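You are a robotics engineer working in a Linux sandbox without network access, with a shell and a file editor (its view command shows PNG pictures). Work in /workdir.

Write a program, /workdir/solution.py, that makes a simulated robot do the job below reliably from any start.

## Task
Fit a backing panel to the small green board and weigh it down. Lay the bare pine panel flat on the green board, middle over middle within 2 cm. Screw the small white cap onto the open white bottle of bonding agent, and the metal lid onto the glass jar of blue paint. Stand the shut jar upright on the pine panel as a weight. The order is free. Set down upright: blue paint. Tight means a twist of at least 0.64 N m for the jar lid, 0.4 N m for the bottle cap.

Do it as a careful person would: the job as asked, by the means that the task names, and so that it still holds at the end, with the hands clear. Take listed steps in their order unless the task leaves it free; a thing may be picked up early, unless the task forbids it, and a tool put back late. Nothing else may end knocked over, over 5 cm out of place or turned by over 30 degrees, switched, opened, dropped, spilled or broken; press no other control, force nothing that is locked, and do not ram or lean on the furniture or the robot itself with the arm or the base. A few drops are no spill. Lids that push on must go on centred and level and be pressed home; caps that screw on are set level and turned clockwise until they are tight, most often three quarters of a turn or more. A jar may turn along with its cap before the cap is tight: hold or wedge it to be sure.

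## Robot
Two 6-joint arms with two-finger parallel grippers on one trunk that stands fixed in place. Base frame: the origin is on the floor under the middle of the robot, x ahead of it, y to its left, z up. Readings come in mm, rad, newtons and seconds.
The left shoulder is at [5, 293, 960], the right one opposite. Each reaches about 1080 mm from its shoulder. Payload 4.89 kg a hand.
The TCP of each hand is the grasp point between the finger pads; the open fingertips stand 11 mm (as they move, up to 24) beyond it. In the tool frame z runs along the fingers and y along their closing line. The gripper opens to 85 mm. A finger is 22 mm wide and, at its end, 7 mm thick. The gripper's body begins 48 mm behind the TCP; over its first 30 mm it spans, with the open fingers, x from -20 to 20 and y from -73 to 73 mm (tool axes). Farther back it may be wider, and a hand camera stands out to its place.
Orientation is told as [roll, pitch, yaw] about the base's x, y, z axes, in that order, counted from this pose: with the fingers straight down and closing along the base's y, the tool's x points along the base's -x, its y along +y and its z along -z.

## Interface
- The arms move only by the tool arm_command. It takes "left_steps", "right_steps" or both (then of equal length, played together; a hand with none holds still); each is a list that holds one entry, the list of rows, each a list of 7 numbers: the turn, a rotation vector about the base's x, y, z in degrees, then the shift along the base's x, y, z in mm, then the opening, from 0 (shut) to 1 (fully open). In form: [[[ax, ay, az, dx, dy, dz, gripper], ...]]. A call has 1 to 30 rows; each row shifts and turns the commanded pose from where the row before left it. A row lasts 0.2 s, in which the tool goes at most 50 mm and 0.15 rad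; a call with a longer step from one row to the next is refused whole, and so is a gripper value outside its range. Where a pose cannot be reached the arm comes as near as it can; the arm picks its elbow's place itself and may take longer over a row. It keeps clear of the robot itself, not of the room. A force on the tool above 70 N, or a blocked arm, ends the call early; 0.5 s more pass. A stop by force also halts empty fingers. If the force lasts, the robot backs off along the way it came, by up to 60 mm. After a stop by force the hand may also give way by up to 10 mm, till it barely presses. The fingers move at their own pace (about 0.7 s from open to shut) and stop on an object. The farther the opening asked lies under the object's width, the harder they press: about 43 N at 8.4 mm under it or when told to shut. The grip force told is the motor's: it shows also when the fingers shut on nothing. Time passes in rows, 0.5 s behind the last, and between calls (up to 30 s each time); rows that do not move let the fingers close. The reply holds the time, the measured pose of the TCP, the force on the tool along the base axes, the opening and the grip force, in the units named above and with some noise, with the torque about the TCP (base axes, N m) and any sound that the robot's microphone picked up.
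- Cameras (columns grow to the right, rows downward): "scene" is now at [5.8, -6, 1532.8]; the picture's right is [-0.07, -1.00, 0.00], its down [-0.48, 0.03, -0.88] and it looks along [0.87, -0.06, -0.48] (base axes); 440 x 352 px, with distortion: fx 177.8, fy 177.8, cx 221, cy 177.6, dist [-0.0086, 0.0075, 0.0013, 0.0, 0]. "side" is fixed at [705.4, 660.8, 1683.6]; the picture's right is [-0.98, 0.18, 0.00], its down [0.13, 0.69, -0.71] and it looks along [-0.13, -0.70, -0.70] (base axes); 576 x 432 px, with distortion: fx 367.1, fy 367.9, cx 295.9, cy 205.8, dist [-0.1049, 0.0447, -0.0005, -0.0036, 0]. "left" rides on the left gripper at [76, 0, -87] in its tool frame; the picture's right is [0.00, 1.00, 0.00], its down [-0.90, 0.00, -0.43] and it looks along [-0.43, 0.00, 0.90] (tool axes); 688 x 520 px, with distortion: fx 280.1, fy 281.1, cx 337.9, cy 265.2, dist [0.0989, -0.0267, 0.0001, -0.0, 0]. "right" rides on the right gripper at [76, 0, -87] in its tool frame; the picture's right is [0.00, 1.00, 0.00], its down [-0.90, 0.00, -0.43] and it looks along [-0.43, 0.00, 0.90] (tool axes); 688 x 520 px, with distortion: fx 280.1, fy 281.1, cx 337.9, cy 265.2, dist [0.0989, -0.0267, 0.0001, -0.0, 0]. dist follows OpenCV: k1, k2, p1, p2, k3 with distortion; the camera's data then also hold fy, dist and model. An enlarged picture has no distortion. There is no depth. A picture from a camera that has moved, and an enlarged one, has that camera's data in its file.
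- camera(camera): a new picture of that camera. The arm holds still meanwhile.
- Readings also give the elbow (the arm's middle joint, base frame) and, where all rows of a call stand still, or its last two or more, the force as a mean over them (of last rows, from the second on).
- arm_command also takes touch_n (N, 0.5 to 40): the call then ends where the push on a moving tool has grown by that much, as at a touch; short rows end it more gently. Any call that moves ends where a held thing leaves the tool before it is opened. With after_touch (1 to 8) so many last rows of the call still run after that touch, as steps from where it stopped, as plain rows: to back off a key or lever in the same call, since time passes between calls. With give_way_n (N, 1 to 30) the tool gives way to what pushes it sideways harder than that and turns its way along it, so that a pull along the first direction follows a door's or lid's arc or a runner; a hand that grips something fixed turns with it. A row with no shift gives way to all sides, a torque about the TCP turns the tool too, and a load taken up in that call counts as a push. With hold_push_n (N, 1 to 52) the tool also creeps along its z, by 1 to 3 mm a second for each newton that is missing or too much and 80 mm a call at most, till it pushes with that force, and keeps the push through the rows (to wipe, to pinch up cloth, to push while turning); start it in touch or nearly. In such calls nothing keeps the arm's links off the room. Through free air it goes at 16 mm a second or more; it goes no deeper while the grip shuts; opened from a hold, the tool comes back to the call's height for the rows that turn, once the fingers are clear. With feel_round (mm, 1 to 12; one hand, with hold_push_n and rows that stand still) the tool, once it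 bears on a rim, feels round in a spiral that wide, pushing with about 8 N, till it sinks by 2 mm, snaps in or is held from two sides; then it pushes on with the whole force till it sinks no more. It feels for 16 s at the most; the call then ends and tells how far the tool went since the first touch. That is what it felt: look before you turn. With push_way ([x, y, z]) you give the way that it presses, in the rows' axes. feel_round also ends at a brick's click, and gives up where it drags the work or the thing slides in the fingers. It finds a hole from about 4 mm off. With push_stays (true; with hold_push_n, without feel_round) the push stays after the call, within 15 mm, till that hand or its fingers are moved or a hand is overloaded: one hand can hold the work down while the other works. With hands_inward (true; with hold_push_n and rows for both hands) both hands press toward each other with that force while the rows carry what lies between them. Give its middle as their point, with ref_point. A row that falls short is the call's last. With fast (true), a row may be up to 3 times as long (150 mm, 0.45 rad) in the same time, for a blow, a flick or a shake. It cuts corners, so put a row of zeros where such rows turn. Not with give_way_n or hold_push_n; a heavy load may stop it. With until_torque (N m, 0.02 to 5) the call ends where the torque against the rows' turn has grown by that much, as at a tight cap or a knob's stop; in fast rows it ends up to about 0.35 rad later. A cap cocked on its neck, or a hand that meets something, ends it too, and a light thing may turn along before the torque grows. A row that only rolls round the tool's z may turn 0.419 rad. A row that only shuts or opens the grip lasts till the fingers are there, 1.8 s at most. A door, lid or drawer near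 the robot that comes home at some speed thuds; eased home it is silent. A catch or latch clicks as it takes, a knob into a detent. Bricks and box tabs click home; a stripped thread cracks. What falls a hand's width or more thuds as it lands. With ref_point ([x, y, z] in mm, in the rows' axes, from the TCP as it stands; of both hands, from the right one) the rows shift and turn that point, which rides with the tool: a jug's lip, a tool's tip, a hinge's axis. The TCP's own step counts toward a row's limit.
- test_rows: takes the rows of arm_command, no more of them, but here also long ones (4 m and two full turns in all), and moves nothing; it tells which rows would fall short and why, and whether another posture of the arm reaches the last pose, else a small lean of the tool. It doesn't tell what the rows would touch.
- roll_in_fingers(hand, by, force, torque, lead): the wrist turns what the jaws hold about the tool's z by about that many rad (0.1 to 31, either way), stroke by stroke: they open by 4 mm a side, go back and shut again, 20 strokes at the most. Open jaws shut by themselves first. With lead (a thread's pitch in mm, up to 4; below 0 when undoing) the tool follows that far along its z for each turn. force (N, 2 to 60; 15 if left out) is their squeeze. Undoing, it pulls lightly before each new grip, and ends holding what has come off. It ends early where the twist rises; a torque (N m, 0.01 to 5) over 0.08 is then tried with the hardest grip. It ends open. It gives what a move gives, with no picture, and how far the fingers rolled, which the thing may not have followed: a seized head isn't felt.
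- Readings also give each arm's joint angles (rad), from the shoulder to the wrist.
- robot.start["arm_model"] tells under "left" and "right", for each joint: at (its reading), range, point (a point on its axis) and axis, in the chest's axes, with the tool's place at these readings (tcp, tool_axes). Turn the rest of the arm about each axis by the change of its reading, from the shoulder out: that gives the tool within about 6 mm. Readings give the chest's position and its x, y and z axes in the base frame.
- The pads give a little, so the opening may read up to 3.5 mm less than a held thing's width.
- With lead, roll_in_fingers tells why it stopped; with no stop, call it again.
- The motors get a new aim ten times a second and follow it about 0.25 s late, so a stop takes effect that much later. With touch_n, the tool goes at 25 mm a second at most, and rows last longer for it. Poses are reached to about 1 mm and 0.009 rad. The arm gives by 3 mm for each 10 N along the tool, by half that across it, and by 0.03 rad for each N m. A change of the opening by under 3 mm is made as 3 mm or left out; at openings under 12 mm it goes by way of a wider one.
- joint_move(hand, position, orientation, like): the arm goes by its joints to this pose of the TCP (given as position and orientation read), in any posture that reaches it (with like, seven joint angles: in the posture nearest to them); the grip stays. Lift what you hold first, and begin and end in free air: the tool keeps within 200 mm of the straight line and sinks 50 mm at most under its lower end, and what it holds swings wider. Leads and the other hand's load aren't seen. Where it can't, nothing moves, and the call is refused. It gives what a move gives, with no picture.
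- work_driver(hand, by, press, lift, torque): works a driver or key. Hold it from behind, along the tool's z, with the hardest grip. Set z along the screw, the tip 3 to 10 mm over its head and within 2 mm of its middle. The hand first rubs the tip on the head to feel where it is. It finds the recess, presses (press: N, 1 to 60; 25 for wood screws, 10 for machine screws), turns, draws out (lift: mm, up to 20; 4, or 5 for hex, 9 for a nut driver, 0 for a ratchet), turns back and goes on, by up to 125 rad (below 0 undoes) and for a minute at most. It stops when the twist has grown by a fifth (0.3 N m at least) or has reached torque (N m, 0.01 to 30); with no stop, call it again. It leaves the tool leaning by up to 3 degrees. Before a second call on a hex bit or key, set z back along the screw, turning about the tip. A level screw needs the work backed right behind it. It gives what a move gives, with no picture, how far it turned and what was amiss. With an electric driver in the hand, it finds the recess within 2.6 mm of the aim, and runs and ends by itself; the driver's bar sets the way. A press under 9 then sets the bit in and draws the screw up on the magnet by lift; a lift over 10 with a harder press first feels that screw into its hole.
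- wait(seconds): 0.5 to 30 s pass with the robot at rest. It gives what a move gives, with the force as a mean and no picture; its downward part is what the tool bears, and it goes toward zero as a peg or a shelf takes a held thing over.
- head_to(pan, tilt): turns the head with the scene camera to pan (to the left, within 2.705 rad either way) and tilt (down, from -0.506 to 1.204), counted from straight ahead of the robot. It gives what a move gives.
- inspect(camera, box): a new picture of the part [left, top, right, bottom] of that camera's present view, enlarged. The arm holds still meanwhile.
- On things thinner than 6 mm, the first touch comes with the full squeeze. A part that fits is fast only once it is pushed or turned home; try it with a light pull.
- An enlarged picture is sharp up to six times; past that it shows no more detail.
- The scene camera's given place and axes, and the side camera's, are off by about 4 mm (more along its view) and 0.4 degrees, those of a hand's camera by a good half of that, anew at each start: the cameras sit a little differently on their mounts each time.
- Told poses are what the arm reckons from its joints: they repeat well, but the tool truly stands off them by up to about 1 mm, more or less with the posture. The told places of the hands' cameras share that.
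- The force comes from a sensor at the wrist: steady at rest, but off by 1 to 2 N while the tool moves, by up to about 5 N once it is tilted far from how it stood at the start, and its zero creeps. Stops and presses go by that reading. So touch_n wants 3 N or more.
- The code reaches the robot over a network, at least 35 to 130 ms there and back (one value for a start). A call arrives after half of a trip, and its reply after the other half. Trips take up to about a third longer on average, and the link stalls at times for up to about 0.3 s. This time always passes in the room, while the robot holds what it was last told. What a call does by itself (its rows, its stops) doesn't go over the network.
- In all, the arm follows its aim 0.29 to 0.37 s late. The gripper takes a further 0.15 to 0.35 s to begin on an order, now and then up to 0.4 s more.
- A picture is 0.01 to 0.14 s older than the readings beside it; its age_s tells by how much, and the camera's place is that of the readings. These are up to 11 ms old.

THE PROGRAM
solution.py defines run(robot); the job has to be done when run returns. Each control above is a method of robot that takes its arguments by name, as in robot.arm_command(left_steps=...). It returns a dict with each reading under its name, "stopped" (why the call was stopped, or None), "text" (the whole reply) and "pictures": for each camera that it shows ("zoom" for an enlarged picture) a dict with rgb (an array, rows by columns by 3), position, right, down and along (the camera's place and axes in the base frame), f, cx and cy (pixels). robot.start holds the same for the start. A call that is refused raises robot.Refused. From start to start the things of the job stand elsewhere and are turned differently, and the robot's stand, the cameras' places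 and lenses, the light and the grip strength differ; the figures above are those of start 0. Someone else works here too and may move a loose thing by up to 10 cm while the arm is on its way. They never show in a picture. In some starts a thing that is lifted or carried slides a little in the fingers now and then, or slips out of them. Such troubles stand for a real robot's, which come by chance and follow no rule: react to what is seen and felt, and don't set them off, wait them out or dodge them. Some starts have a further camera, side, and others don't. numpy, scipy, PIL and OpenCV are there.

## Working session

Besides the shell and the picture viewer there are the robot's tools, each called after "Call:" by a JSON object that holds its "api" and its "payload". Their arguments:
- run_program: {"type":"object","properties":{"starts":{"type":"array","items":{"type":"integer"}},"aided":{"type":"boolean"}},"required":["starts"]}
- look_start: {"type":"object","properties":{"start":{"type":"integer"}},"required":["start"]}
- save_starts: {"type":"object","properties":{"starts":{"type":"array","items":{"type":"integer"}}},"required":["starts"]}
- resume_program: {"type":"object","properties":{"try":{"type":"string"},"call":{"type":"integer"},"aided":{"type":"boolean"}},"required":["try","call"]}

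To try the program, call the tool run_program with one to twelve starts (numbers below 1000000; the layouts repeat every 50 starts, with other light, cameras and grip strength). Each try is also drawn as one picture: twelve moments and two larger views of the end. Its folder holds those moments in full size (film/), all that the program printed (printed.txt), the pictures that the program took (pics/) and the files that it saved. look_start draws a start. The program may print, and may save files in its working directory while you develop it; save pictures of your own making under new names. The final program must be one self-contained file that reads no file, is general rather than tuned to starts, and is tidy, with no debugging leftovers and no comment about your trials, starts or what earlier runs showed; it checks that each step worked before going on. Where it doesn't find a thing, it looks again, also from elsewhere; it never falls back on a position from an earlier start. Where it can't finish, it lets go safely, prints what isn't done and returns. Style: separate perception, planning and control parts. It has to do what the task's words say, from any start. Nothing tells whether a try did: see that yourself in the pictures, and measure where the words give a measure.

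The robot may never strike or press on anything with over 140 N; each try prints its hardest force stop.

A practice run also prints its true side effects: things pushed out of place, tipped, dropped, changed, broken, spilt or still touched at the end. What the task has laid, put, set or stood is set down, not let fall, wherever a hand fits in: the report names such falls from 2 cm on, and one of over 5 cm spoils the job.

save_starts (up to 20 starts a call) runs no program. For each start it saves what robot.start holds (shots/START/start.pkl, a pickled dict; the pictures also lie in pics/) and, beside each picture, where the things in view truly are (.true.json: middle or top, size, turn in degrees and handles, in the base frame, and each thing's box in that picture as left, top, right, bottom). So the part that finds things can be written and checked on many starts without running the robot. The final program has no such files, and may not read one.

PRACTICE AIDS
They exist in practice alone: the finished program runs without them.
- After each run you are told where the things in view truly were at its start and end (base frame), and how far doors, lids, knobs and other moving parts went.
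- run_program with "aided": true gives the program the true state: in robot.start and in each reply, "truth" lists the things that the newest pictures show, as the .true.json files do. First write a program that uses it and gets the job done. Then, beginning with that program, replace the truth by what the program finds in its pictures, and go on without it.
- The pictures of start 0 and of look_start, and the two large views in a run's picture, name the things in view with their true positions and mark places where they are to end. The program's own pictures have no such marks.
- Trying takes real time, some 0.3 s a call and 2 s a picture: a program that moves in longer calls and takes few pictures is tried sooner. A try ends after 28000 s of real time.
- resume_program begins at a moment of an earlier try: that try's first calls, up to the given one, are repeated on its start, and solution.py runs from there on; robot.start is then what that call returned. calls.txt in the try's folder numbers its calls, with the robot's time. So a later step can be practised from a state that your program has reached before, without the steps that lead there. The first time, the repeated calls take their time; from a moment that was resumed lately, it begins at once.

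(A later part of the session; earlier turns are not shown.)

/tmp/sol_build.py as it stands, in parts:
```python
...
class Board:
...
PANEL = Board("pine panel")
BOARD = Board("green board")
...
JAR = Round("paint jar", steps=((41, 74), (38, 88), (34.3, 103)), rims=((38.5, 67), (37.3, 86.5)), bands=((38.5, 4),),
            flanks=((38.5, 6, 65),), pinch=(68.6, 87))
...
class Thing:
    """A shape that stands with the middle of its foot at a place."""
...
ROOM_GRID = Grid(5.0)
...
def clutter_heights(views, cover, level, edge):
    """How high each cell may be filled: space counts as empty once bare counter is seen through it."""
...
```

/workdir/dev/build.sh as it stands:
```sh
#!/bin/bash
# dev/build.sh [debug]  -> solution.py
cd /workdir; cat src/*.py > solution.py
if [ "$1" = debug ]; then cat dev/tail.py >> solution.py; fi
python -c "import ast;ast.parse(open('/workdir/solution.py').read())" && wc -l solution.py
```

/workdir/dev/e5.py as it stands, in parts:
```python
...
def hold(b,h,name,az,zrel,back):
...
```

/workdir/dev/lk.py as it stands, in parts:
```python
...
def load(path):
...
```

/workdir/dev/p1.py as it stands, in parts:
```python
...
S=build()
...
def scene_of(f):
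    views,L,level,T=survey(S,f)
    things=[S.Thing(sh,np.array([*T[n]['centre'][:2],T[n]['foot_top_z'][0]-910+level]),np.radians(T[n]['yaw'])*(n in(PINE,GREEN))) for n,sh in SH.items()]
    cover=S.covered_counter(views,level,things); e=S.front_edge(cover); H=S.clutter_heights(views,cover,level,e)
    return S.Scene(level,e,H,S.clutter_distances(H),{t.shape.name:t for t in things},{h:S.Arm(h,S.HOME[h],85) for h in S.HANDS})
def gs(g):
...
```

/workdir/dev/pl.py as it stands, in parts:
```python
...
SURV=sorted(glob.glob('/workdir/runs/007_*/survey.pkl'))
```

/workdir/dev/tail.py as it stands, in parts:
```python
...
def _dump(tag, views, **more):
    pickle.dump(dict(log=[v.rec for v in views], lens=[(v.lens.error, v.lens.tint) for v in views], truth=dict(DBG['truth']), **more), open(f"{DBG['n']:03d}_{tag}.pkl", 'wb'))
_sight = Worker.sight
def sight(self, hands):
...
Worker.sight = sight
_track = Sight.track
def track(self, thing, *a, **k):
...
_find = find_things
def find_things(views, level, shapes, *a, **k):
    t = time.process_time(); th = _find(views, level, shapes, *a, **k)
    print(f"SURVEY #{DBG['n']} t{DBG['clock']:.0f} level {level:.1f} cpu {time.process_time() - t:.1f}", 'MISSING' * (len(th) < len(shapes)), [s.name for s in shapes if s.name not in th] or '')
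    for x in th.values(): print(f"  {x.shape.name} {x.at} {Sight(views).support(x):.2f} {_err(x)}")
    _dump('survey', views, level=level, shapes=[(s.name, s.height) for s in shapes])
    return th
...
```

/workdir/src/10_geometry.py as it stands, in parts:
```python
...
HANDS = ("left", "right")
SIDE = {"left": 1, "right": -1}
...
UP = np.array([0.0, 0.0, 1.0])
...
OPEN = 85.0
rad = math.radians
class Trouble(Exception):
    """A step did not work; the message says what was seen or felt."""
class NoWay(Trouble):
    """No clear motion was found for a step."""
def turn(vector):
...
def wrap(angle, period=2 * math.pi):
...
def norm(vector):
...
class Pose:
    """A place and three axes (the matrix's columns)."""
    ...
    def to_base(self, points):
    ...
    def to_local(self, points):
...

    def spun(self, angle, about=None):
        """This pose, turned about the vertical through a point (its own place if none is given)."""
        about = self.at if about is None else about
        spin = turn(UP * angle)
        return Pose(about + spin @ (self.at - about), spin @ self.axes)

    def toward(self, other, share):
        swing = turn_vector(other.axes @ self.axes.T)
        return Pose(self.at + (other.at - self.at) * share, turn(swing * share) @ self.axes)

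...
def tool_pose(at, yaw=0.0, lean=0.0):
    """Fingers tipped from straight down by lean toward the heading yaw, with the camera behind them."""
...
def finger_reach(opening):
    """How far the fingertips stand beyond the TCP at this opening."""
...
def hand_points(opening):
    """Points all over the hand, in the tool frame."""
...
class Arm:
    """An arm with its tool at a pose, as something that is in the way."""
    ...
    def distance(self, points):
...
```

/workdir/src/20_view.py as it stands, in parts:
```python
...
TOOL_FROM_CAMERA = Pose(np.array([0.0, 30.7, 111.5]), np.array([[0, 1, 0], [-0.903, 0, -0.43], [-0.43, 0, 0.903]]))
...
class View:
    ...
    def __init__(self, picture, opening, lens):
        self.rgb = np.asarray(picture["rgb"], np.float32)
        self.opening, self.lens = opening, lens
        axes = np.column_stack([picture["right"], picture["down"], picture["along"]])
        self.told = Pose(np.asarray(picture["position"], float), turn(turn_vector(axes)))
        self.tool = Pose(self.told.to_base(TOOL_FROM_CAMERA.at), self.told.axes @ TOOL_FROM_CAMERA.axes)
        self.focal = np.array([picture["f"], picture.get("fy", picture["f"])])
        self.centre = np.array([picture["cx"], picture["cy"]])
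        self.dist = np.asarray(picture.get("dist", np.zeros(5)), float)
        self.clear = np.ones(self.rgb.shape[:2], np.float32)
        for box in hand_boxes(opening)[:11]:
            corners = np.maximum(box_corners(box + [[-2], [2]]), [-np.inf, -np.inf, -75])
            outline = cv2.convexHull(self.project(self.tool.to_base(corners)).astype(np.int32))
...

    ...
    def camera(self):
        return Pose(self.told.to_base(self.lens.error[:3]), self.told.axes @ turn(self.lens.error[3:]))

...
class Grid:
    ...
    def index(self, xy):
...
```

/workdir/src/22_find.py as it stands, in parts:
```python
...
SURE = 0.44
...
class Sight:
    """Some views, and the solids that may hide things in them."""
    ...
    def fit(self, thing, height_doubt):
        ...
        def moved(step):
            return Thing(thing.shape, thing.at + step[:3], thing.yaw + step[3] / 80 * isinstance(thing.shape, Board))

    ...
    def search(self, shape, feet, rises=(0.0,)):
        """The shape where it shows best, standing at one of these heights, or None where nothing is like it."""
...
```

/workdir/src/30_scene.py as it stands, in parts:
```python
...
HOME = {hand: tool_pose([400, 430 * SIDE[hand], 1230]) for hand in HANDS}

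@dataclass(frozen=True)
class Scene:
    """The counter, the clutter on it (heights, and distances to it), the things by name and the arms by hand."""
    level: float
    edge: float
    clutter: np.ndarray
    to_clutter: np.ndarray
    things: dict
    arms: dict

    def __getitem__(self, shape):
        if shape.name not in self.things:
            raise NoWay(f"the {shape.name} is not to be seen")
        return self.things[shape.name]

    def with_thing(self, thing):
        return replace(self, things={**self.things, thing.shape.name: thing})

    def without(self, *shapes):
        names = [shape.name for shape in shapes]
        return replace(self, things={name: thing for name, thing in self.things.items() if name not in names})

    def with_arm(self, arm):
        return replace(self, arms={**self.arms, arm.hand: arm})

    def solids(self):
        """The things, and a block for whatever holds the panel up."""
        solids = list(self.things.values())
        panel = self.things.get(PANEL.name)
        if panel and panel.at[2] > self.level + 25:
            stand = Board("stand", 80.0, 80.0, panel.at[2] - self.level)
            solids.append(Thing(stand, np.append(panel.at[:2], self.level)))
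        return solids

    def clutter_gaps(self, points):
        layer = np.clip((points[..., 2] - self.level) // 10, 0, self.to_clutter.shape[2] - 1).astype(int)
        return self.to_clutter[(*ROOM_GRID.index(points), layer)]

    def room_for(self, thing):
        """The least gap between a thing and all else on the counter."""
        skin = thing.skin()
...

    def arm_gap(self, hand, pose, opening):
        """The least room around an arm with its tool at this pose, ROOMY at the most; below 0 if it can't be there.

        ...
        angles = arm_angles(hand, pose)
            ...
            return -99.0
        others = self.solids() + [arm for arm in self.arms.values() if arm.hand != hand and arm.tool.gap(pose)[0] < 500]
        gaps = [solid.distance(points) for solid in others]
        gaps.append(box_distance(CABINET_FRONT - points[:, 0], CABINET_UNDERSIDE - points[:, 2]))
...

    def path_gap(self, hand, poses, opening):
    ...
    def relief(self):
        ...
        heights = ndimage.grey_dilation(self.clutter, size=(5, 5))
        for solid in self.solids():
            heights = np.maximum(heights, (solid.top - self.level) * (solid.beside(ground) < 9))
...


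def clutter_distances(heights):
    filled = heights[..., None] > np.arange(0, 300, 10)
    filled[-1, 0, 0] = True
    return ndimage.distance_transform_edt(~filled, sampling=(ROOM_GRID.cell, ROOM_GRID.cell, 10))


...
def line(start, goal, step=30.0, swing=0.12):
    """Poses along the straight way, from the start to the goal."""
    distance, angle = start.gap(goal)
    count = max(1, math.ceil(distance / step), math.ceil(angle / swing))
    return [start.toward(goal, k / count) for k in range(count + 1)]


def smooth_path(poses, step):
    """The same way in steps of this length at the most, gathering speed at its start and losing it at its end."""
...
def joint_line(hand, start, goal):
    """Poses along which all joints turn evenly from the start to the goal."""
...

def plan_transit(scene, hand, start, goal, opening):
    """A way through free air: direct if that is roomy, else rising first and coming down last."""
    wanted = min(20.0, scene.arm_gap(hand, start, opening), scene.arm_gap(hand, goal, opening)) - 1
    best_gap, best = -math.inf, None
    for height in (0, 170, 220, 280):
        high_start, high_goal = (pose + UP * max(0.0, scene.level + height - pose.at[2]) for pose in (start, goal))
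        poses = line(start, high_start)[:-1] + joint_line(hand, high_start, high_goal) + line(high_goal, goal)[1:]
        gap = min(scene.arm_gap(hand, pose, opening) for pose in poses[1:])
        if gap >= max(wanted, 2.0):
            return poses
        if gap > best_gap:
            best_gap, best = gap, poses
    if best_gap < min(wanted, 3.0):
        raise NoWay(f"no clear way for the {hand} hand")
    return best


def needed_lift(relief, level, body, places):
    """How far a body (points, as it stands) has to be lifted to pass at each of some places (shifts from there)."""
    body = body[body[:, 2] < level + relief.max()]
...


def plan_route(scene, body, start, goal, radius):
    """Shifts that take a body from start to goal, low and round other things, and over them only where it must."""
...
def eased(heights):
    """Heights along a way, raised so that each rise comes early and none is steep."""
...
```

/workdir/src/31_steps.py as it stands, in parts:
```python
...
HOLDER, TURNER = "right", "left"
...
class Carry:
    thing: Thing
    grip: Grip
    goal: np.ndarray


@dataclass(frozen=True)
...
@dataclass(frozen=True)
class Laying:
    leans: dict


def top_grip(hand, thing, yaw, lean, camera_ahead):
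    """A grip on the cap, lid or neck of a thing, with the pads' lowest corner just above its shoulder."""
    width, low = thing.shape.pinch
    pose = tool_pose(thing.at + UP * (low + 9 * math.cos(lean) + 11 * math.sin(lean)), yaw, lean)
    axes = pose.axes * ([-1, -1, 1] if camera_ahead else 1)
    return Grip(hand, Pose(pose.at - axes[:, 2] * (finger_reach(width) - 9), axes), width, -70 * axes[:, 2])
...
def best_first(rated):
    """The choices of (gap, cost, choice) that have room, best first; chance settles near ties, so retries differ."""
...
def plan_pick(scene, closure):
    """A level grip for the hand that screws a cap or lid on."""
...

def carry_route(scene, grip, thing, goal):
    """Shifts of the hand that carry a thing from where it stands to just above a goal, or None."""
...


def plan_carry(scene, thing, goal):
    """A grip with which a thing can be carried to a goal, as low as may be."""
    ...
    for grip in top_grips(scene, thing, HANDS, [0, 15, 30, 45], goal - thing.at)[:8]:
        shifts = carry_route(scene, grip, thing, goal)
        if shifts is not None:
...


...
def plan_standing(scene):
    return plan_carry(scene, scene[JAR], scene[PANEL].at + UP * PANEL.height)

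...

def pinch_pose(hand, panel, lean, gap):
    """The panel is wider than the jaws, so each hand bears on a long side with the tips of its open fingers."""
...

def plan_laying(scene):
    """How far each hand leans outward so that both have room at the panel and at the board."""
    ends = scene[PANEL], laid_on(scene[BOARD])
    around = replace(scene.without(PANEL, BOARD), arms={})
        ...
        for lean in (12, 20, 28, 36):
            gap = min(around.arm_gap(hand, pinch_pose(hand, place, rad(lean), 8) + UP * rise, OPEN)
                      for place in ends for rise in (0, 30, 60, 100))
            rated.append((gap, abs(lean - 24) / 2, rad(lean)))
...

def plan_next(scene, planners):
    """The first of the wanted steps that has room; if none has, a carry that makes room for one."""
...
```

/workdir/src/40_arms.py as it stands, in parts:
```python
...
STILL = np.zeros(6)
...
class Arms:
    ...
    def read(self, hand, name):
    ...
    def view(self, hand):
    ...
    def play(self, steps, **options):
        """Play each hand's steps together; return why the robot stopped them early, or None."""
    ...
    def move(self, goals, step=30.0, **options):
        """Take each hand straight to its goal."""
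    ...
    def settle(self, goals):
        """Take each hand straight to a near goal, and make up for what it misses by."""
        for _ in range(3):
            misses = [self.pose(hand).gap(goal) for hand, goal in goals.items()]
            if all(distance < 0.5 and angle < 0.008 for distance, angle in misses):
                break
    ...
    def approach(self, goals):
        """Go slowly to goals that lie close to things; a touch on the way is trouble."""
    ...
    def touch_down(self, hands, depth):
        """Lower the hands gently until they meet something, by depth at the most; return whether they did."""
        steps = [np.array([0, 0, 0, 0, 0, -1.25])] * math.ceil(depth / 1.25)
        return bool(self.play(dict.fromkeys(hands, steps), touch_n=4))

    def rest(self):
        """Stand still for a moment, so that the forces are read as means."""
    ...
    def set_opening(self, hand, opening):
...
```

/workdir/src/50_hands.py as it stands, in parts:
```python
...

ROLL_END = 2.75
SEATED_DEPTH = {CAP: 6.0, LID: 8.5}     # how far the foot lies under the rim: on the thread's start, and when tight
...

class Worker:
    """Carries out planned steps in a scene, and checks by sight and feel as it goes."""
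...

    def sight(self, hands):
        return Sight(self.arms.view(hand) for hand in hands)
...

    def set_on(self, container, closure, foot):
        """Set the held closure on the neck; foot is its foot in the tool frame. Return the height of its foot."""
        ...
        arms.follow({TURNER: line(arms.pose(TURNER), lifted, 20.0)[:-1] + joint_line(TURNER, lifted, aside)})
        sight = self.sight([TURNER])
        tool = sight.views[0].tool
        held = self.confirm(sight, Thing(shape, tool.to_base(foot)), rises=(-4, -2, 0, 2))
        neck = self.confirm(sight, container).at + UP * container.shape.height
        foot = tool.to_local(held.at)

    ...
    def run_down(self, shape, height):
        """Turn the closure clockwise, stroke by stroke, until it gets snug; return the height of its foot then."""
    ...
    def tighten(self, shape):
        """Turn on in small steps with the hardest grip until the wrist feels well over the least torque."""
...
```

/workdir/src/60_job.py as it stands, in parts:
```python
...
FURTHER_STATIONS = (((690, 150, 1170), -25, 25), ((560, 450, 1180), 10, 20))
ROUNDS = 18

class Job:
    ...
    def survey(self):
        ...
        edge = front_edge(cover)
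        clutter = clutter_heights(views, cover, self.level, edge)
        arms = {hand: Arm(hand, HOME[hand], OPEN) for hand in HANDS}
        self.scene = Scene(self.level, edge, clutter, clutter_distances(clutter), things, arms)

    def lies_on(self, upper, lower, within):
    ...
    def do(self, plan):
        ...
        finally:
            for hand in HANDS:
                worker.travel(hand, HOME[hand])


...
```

View /workdir/view/a.png

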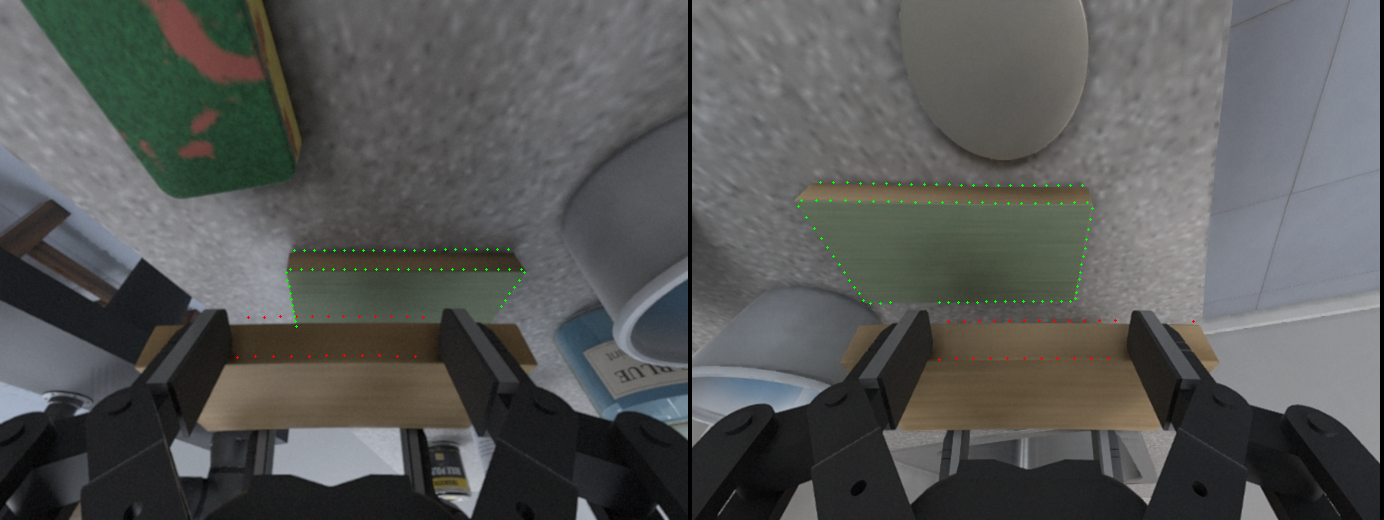

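```bash
cd /workdir; python - <<'EOF'
def sub(path,*pairs):
    s=open(path).read()
    for a,b in pairs:
        if isinstance(a,tuple):
            i=s.index(a[0]); j=s.index(a[1],i) if a[1] else len(s); s=s[:i]+b+s[j:]
        else:
            assert a in s,(path,a); s=s.replace(a,b)
    open(path,'w').write(s)
open('dev/sub.py','w').write('''def sub(path,*pairs):
    path='/workdir/src/'+path if not path.startswith('/') else path
    s=open(path).read()
    for a,b in pairs:
        if isinstance(a,tuple):
            i=s.index(a[0]); j=s.index(a[1],i) if a[1] else len(s); s=s[:i]+b+s[j:]
        else:
            assert a in s,(path,a); s=s.replace(a,b)
    open(path,'w').write(s)
''')
sub('src/10_geometry.py',(('    def spun(','    def toward('),'''    def carrying(self, local):
        """A pose that is given in this pose's frame, in the base frame."""
        return Pose(self.to_base(local.at), self.axes @ local.axes)

'''))
sub('src/20_view.py',("self.tool = Pose(self.told.to_base(TOOL_FROM_CAMERA.at), self.told.axes @ TOOL_FROM_CAMERA.axes)","self.tool = self.told.carrying(TOOL_FROM_CAMERA)"),
 ("return Pose(self.told.to_base(self.lens.error[:3]), self.told.axes @ turn(self.lens.error[3:]))","return self.told.carrying(Pose(self.lens.error[:3], turn(self.lens.error[3:])))"))
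sub('src/22_find.py',("return Thing(thing.shape, thing.at + step[:3], thing.yaw + step[3] / 80 * isinstance(thing.shape, Board))",
 "twist = step[3] / 80 * isinstance(thing.shape, Board)\n            return Thing(thing.shape, thing.at + step[:3], wrap(thing.yaw + twist, math.pi))"),
 ('''

def find_things''','''
    def locate(self, thing):
        """The thing near its expected place, or elsewhere on the same level if it shows better there, or None."""
        found = [self.track(thing)[0], self.search(thing.shape, [thing.at[2]])]
        best = max(filter(None, found), key=self.support)
        return replace(best, at=np.append(best.at[:2], thing.at[2])) if self.support(best) > SURE else None


def find_things'''))
sub('src/30_scene.py',(('    def solids(','    def clutter_gaps'),''),
 (('    def room_for(','    def arm_gap('),'''    def others(self, thing):
        return list(self.without(thing.shape).things.values())

    def room_for(self, thing):
        """The least gap between a thing and all else on the counter."""
        skin = thing.skin()
        gaps = [min(other.distance(skin).min(), thing.distance(other.skin()).min()) for other in self.others(thing)]
        return min([self.clutter_gaps(skin).min(), *gaps])

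'''),
 ("others = self.solids() + [arm for arm in self.arms.values() if arm.hand != hand and arm.tool.gap(pose)[0] < 500]\n        gaps = [solid.distance(points) for solid in others]",
  "near_arms = [arm for arm in self.arms.values() if arm.hand != hand and norm(arm.tool.at - pose.at) < 500]\n        gaps = [solid.distance(points) for solid in [*self.things.values(), *near_arms]]"),
 ("for solid in self.solids():","for solid in self.things.values():"),
 ('''def clutter_distances(heights):
    filled = heights[..., None] > np.arange(0, 300, 10)
    filled[-1, 0, 0] = True
    return ndimage.distance_transform_edt(~filled, sampling=(ROOM_GRID.cell, ROOM_GRID.cell, 10))
''','''def make_scene(level, things, edge, clutter):
    """The scene with the arms at home; a block stands in for what a raised panel hides under itself."""
    filled = clutter[..., None] > np.arange(0, 300, 10)
    filled[-1, 0, 0] = True
    to_clutter = ndimage.distance_transform_edt(~filled, sampling=(ROOM_GRID.cell, ROOM_GRID.cell, 10))
    scene = Scene(level, edge, clutter, to_clutter, things, {hand: Arm(hand, HOME[hand], OPEN) for hand in HANDS})
    panel = things.get(PANEL.name)
    if panel and panel.at[2] > level + BOARD.height + 6:
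        return scene.with_thing(Thing(Board("stand", 80.0, 80.0, panel.at[2] - level), np.append(panel.at[:2], level)))
    return scene
'''),
 (('def plan_transit(','def needed_lift'),'''def plan_transit(scene, hand, start, goal, opening):
    """A way through free air and its least gap: direct if that is roomy, else higher and clear of the wall cabinet."""
    def way_out(pose, rise, height, front):
        risen = pose + UP * max(0.0, scene.level + rise - pose.at[2])
        gate = Pose(np.array([min(pose.at[0], front), pose.at[1], max(risen.at[2], scene.level + height)]), pose.axes)
        return line(pose, risen)[:-1] + line(risen, gate)[:-1] + [gate]

    wanted = min(20.0, scene.arm_gap(hand, start, opening), scene.arm_gap(hand, goal, opening)) - 1
    ways = []
    for detour in ((0, 0, 2e3), (200, 0, 2e3), (0, 230, 700), (170, 230, 700), (200, 280, 640), (280, 0, 2e3)):
        out, back = way_out(start, *detour), way_out(goal, *detour)
        poses = out[:-1] + joint_line(hand, out[-1], back[-1]) + back[-2::-1]
        ways.append((min(scene.arm_gap(hand, pose, opening) for pose in poses[1:]), poses))
        if ways[-1][0] >= wanted:
            break
    return max(ways, key=lambda way: way[0])


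'''),
 ('''    count = max(1, math.ceil(distance / step), math.ceil(angle / swing))
    return [start.toward(goal, k / count) for k in range(count + 1)]''','''    count = max(math.ceil(distance / step), math.ceil(angle / swing - 1e-6))
    return [start.toward(goal, k / count) for k in range(count)] + [goal]'''))
sub('src/31_steps.py',('''class Laying:
    leans: dict
''','''class Laying:
    leans: dict

    def paths(self, panel_poses, gap):
        return {hand: [pinch_pose(hand, pose, self.leans[hand], gap) for pose in panel_poses] for hand in HANDS}

    def goals(self, panel_pose, gap):
        return {hand: pinch_pose(hand, panel_pose, self.leans[hand], gap) for hand in HANDS}
'''),
 (('def pinch_pose(','def plan_laying'),'''def pinch_pose(hand, panel_pose, lean, gap):
    """The panel is wider than the jaws, so each hand bears on a long side with the tips of its open fingers."""
    tips = tool_pose([0, SIDE[hand] * (PANEL.width / 2 + gap), 12], -SIDE[hand] * math.pi / 2, lean)
    return panel_pose.carrying(tips + tips.axes @ [11, 0, -finger_reach(OPEN)])


def laid_on(board):
    return Thing(PANEL, board.at + UP * BOARD.height, board.yaw)


def panel_route(scene, laying, start, goal):
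    """The panel's poses on a straight way from the start to 60 mm above the goal, low over what lies between."""
    relief = scene.without(PANEL).relief()
    way = line(*(pose + UP * (scene.level - pose.at[2]) for pose in (start, goal)), 15.0)
    lifts = []
    for pose in way:
        hands = [tool.to_base(hand_points(OPEN)) for tool in laying.goals(pose, 0).values()]
        lifts.append(needed_lift(relief, scene.level, np.concatenate([pose.to_base(PANEL.skin()), *hands]), np.zeros(2)))
    lifts[0] = max(lifts[0], start.at[2] - scene.level)
    lifts[-1] = max(lifts[-1], goal.at[2] - scene.level + 45)
    return [start] + [pose + UP * lift for pose, lift in zip(way, eased(np.array(lifts) + 15))]


'''),
 ("ends = scene[PANEL], laid_on(scene[BOARD])","ends = scene[PANEL].pose, laid_on(scene[BOARD]).pose"),
 ("pinch_pose(hand, place, rad(lean), 8) + UP * rise, OPEN)\n                      for place in ends","pinch_pose(hand, pose + UP * rise, rad(lean), 8), OPEN)\n                      for pose in ends"),
 ('''    grip: Grip
    goal: np.ndarray
''','''    grip: Grip
    goal: np.ndarray
    onto: Thing = None
'''),
 ("return plan_carry(scene, scene[JAR], scene[PANEL].at + UP * PANEL.height)","return replace(plan_carry(scene, scene[JAR], scene[PANEL].at + UP * PANEL.height), onto=scene[PANEL])"))
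sub('src/40_arms.py',('''        for _ in range(3):
            misses = [self.pose(hand).gap(goal) for hand, goal in goals.items()]
            if all(distance < 0.5 and angle < 0.008 for distance, angle in misses):''','''        for _ in range(2):
            misses = [self.pose(hand).gap(goal) for hand, goal in goals.items()]
            if all(distance < 0.8 and angle < 0.01 for distance, angle in misses):'''),
 ('''        """Lower the hands gently until they meet something, by depth at the most; return whether they did."""
        steps = [np.array([0, 0, 0, 0, 0, -1.25])] * math.ceil(depth / 1.25)
        return bool(self.play(dict.fromkeys(hands, steps), touch_n=4))
''','''        """Lower the hands gently until they meet something, which has to happen within this depth."""
        steps = [np.array([0, 0, 0, 0, 0, -1.25])] * math.ceil(depth / 1.25)
        if not self.play(dict.fromkeys(hands, steps), touch_n=4):
            raise Trouble("nothing was felt where a thing was to be set down")
'''))
sub('src/50_hands.py',(('    def sight(self','    def set_on('),'''    def look(self, hands):
        return [self.arms.view(hand) for hand in hands]

    def locate(self, views, thing):
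        """The thing's exact place, as the hands see it from close by."""
        found = Sight(views, self.planned.others(thing)).locate(thing)
        if found is None:
            raise Trouble(f"the {thing.shape.name} is not where it was expected")
        self.planned = self.planned.with_thing(found)
        return found

    def confirm(self, views, thing):
        found = self.locate(views, thing)
        if norm(found.at - thing.at) > NEAR:
            raise Trouble(f"the {thing.shape.name} has been moved")
        return found

    def travel(self, hand, goal, opening):
        gap, poses = plan_transit(self.scene, hand, self.arms.pose(hand), goal, opening)
        if gap < 3:
            raise NoWay(f"no clear way for the {hand} hand")
        self.arms.asked[hand] = opening
        self.arms.follow({hand: poses})

    def go_home(self):
        """Take both hands clear by the roomiest way there is, and by feel where that is tight."""
        for hand in HANDS:
            if self.arms.pose(hand).gap(HOME[hand])[0] > NEAR:
                gap, poses = plan_transit(self.scene, hand, self.arms.pose(hand), HOME[hand], self.arms.asked[hand])
                self.arms.follow({hand: poses}, **({"touch_n": 10} if gap < 0 else {}))

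    @contextmanager
    def gripping(self, grip, thing):
        """Look where exactly a thing is and shut the hand on it; after the block, let go and draw back."""
        arms, hand = self.arms, grip.hand
        self.travel(hand, grip.pose + grip.back, grip.opening)
        found = self.confirm(self.look([hand]), thing)
        pose = grip.pose + (found.at - thing.at)
        arms.move({hand: pose + grip.back})
        try:
            arms.approach({hand: pose})
            arms.set_opening(hand, 0)
            if not arms.holds(hand, grip.width):
                raise Trouble(f"the {thing.shape.name} is not between the fingers")
            yield Load(hand, found, arms.pose(hand).to_local(found.at))
        finally:
            arms.set_opening(hand, grip.opening)
            arms.move({hand: arms.pose(hand) + grip.back}, 10.0)

    def bring(self, load, goal):
        """Carry a held thing to just above a goal."""
        pose = self.arms.pose(load.hand)
        shifts = carry_route(self.scene, load.hand, pose, load.placed(pose), goal)
        if shifts is None:
            raise NoWay(f"no way to carry the {load.thing.shape.name}")
        self.arms.follow({load.hand: smooth_path([pose] + [pose + shift for shift in shifts], 20.0)})
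        if not self.arms.holds(load.hand, load.width):
            raise Trouble(f"the {load.thing.shape.name} has slipped out")

    def set_down(self, load, goal):
        pose = self.arms.pose(load.hand)
        self.arms.move({load.hand: pose + (goal + UP * 10 - load.placed(pose).at)}, 10.0)
        self.arms.touch_down([load.hand], 20)
        self.planned = self.planned.with_thing(replace(load.thing, at=goal))

    @contextmanager
    def putting_back(self, load):
        """If the block meets trouble while the thing is still held, set that down where it came from."""
        try:
            yield
        except Trouble:
            self.arms.rest()
            if self.arms.holds(load.hand, load.width):
                self.bring(load, load.thing.at)
                self.set_down(load, load.thing.at)
            raise

    def carry(self, plan):
        with self.gripping(plan.grip, plan.thing) as load, self.putting_back(load):
            goal = plan.goal
            self.bring(load, goal)
            if plan.onto:
                self.planned = self.planned.with_thing(load.placed(self.arms.pose(load.hand)))
                goal = goal + self.confirm(self.look([load.hand]), plan.onto).at - plan.onto.at
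            self.set_down(load, goal)

    def lay(self, plan):
        arms, panel = self.arms, self.planned[PANEL]
        for hand, pose in plan.goals(panel.pose + UP * 90, 8).items():
            self.travel(hand, pose, OPEN)
        origin = self.confirm(self.look(HANDS), panel).pose
        arms.move(plan.goals(origin + UP * 90, 8))
        pinch = Pinch(arms, plan, origin)
        try:
            pinch.take()
            try:
                goal = self.bring_over_board(pinch)
            except Trouble:
                if pinch.holds():
                    pinch.follow(panel_route(self.scene, plan, pinch.pose, origin))
                    pinch.set_down(origin)
                raise
            pinch.set_down(goal)
            self.planned = self.planned.with_thing(laid_on(self.planned[BOARD]))
        finally:
            pinch.let_go()

    def bring_over_board(self, pinch):
        """Carry the panel over the board, and follow the board if it is moved meanwhile; return where it is to lie."""
        for _ in range(3):
            board = self.planned[BOARD]
            pinch.follow(panel_route(self.scene, pinch.laying, pinch.pose, laid_on(board).pose))
            if not pinch.holds():
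                raise Trouble("the panel has slipped out")
            self.planned = self.planned.with_thing(Thing(PANEL, pinch.pose.at, board.yaw))
            found = self.locate(self.look(HANDS), board)
            if norm(found.at - board.at) < NEAR:
                return laid_on(found).pose
            if min(pinch_gap(self.scene, hand, lean, laid_on(found).pose) for hand, lean in pinch.laying.leans.items()) < 2:
                break
        raise Trouble("the green board has been moved")

    def shut(self, plan):
        with self.gripping(plan.hold, plan.container) as container:
            with self.gripping(plan_pick(self.scene, plan.closure), plan.closure) as closure:
                with self.putting_back(closure):
                    height = self.set_on(container.thing, closure.thing, closure.foot)
                depth = container.thing.top - self.run_down(plan.closure.shape, height)
                print("depth", depth)
                self.tighten(plan.closure.shape)

'''),
 ('''class Worker:''','''@dataclass(frozen=True)
class Load:
    """A thing in a hand: where it was taken from, and the place of its foot in the tool frame."""
    hand: str
    thing: Thing
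    foot: np.ndarray

    @property
    def width(self):
        return self.thing.shape.pinch[0]

    def placed(self, tool):
        return replace(self.thing, at=tool.to_base(self.foot))


class Pinch:
    """Both hands at the panel, whose pose they keep track of."""
    FORCE = 9.0

    def __init__(self, arms, laying, pose):
        self.arms, self.laying, self.pose = arms, laying, pose
        self.gap, self.idle = 0.0, None

    def squeeze(self):
        apart = self.arms.read("left", "force") - self.arms.read("right", "force")
        return (apart - self.idle) @ self.pose.axes[:, 1] / 2

    def holds(self):
        self.arms.rest()
        return self.squeeze() > self.FORCE / 3

    def take(self):
        arms = self.arms
        arms.approach(self.laying.goals(self.pose, 8))
        arms.rest()
        self.idle = arms.read("left", "force") - arms.read("right", "force")
        arms.move(self.laying.goals(self.pose, 0), 2.0)
        while (missing := self.FORCE - self.squeeze()) > 1.5:
            if self.gap < -7:
                raise Trouble("the panel is not between the hands")
            inward = min(2.0, missing / 2.6)
            self.shift_outward(-inward)
            self.gap -= inward

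    def shift_outward(self, distance):
        count = math.ceil(abs(distance) / 2)
        step = np.concatenate([np.zeros(3), self.pose.axes[:, 1] * distance / count])
        self.arms.play({hand: [SIDE[hand] * step] * count + [STILL] * 3 for hand in HANDS})

    def follow(self, poses, step=25.0):
        poses = smooth_path(poses, step)
        try:
            self.arms.follow(self.laying.paths(poses, self.gap))
        finally:
            tool = self.arms.pose("left").at
            self.pose = min(poses[::-1], key=lambda pose: norm(self.laying.goals(pose, 0)["left"].at - tool) // 5)

    def set_down(self, goal):
        self.follow([self.pose, goal + UP * max(8.0, self.pose.at[2] - goal.at[2]), goal + UP * 8], 10.0)
        self.arms.touch_down(HANDS, 16)

    def let_go(self):
        if self.idle is not None:
            self.shift_outward(7 - self.gap)
        self.arms.move({hand: self.arms.pose(hand) + UP * 80 for hand in HANDS}, 15.0)


class Worker:'''),
 ("ROLL_END = 2.75","NEAR = 15.0\nROLL_END = 2.75"),
 ('''        sight = self.sight([TURNER])
        tool = sight.views[0].tool
        held = self.confirm(sight, Thing(shape, tool.to_base(foot)), rises=(-4, -2, 0, 2))
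        neck = self.confirm(sight, container).at + UP * container.shape.height
''','''        views = self.look([TURNER])
        tool = views[0].tool
        held, support = Sight(views).track(Thing(shape, tool.to_base(foot)), span=6, rises=(-4, -2, 0, 2))
        self.planned = self.planned.with_thing(held)
        neck = self.confirm(views, container).at + UP * container.shape.height
'''),("        self.sight([TURNER])\n","        self.look([TURNER])\n"))
sub('src/31_steps.py',(('def carry_route(','def plan_carry'),'''def carry_route(scene, hand, pose, thing, goal):
    """Shifts of a hand that carry a thing from where it is to just above a goal, or None."""
    scene, width = scene.without(thing.shape), thing.shape.pinch[0]
    body = np.concatenate([thing.skin(), pose.to_base(hand_points(width))])
    shifts = plan_route(scene, body, thing.at, goal, thing.shape.radius)
    return shifts if scene.path_gap(hand, [pose + shift for shift in shifts[::3]], width) > 2 else None


'''),("shifts = carry_route(scene, grip, thing, goal)","shifts = carry_route(scene, grip.hand, grip.pose, thing, goal)"),
 (('def plan_laying(','def plan_next'),'''def pinch_gap(scene, hand, lean, panel_pose):
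    around = replace(scene.without(PANEL, BOARD), arms={})
    return min(around.arm_gap(hand, pinch_pose(hand, panel_pose + UP * rise, lean, 8), OPEN) for rise in (0, 30, 60, 90))


def plan_laying(scene):
    """How far each hand leans outward so that both have room at the panel and at the board."""
    ends = scene[PANEL].pose, laid_on(scene[BOARD]).pose
    leans = {hand: best_first([(min(pinch_gap(scene, hand, rad(lean), pose) for pose in ends), abs(lean - 24) / 2, rad(lean))
                               for lean in (12, 20, 28, 36)]) for hand in HANDS}
    if not all(leans.values()):
        raise NoWay("no room to take the panel between the hands")
    return Laying({hand: choices[0] for hand, choices in leans.items()})


'''))
sub('src/60_job.py',('''        clutter = clutter_heights(views, cover, self.level, edge)
        arms = {hand: Arm(hand, HOME[hand], OPEN) for hand in HANDS}
        self.scene = Scene(self.level, edge, clutter, clutter_distances(clutter), things, arms)
''','''        self.scene = make_scene(self.level, things, edge, clutter_heights(views, cover, self.level, edge))
'''),('''            for hand in HANDS:
                worker.travel(hand, HOME[hand])
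''','''            worker.go_home()
'''),("ROUNDS = 18","ROUNDS = 12"))
sub('/workdir/dev/tail.py',(('_sight = Worker','_track = '),'''_look = Worker.look
def look(self, hands):
    s = _look(self, hands); _dump('look', s, level=self.planned.level, things={k: (t.at, t.yaw, t.shape.height) for k, t in self.planned.things.items()}); return s
Worker.look = look
'''))
sub('/workdir/dev/p1.py',("return S.Scene(level,e,H,S.clutter_distances(H),{t.shape.name:t for t in things},{h:S.Arm(h,S.HOME[h],85) for h in S.HANDS})","return S.make_scene(level,{t.shape.name:t for t in things},e,H)"),("np.radians(T[n]['yaw'])*(n in","S.wrap(np.radians(T[n]['yaw']),np.pi)*(n in"))
EOF
cat > dev/p3.py <<'EOF'
from p1 import *
from functools import partial
def tr(sc,h,g,op):
    gap,w=S.plan_transit(sc,h,S.HOME[h],g,op); d=max(a.gap(b)[0] for a,b in zip(w,w[1:])); a=max(a.gap(b)[1] for a,b in zip(w,w[1:])); assert d<49 and a<.149
    return f'gap{gap:.0f} n{len(w)}'
for f in SURV:
    sc=scene_of(f); t=time.time(); o=[]
    for P in (S.plan_laying,partial(S.plan_shutting,shape=S.JAR,closure=S.LID),partial(S.plan_shutting,shape=S.BOTTLE,closure=S.CAP)):
        try:
            p=P(sc)
            if isinstance(p,S.Carry): o.append(f'carry {gs(p.grip)} {p.goal} '+tr(sc,p.grip.hand,p.grip.pose+p.grip.back,p.grip.opening))
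            elif isinstance(p,S.Laying):
                r=S.panel_route(sc,p,sc[S.PANEL].pose,S.laid_on(sc[S.BOARD]).pose)
                o.append('lay '+str([tr(sc,h,g,85) for h,g in p.goals(sc[S.PANEL].pose+S.UP*90,8).items()])+str([int(x.at[2]-910) for x in r[::5]]))
            else: o.append('shut '+tr(sc,'right',p.hold.pose+p.hold.back,85))
        except S.NoWay as e: o.append(str(e))
    print(f[-18:-11],round(time.time()-t,1),*o,sep=' | ')
EOF
dev/build.sh debug; cd dev; python p3.py
```

```text
1744 solution.py
_start0 | 2.8 | lay ['gap25 n25', 'gap25 n14'][75, 96, 148, 148, 148, 88, 34, 78] | carry l lean30 cam150 [610.5   30.   910.83] gap25 n17 | carry l lean15 cam150 [610.5   30.   910.83] gap25 n22
start51 | 3.4 | lay ['gap25 n24', 'gap25 n13'][74, 89, 70, 117, 117, 117, 42, 78] | carry l lean15 cam180 [609.    90.   909.86] gap22 n19 | carry r lean30 cam-150 [609.    90.   909.86] gap25 n13
start52 | 3.1 | lay ['gap25 n24', 'gap25 n13'][74, 89, 70, 89, 147, 147, 132, 78] | carry l lean30 cam165 [609.    90.   909.81] gap23 n19 | carry l lean15 cam180 [609.    90.   909.81] gap25 n15
start54 | 3.8 | lay ['gap25 n23', 'gap25 n13'][75, 90, 73, 118, 118, 118, 99, 83] | carry r lean0 cam-150 [612.    90.   910.62] gap25 n22 | carry l lean45 cam165 [612.   -90.   910.62] gap22 n20
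start55 | 3.1 | lay ['gap25 n25', 'gap25 n14'][74, 89, 72, 44, 30, 29, 50, 50] | carry l lean15 cam165 [607.5  30.  909.5] gap25 n19 | carry r lean30 cam165 [607.5  30.  909.5] gap25 n13
start57 | 3.3 | lay ['gap17 n28', 'gap25 n14'][76, 91, 99, 149, 149, 149, 114, 85] | carry l lean30 cam165 [ 612.   -165.    911.25] gap25 n26 | carry r lean15 cam-165 [612.   -15.   911.25] gap25 n18
start61 | 1.1 | no room to take the panel between the hands | carry l lean30 cam150 [610.5   90.   910.36] gap25 n22 | shut gap25 n27
start62 | 3.5 | lay ['gap25 n24', 'gap25 n13'][76, 91, 111, 149, 149, 149, 99, 80] | carry r lean30 cam-165 [610.5  -60.   911.08] gap25 n19 | carry l lean0 cam165 [610.5   90.   911.08] gap25 n16
start63 | 2.8 | lay ['gap17 n28', 'gap25 n15'][75, 90, 74, 45, 26, 30, 51, 61] | carry l lean30 cam165 [610.5  -15.   910.82] gap25 n21 | carry r lean30 cam150 [610.5  -15.   910.82] gap25 n11
start64 | 3.6 | lay ['gap25 n23', 'gap25 n14'][74, 89, 100, 147, 147, 147, 105, 82] | carry l lean15 cam165 [609.    90.   909.45] gap25 n16 | carry r lean15 cam-165 [609.    90.   909.45] gap25 n22
start67 | 3.4 | no room to take the panel between the hands | carry r lean30 cam180 [610.5   30.   910.37] gap25 n18 | carry r lean0 cam-165 [610.5   45.   910.37] gap25 n13
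start68 | 2.4 | lay ['gap25 n27', 'gap25 n15'][75, 90, 73, 45, 28, 30, 70, 70] | carry r lean15 cam180 [609.   -15.   910.32] gap25 n16 | carry r lean45 cam-165 [609.   -15.   910.32] gap25 n20
```

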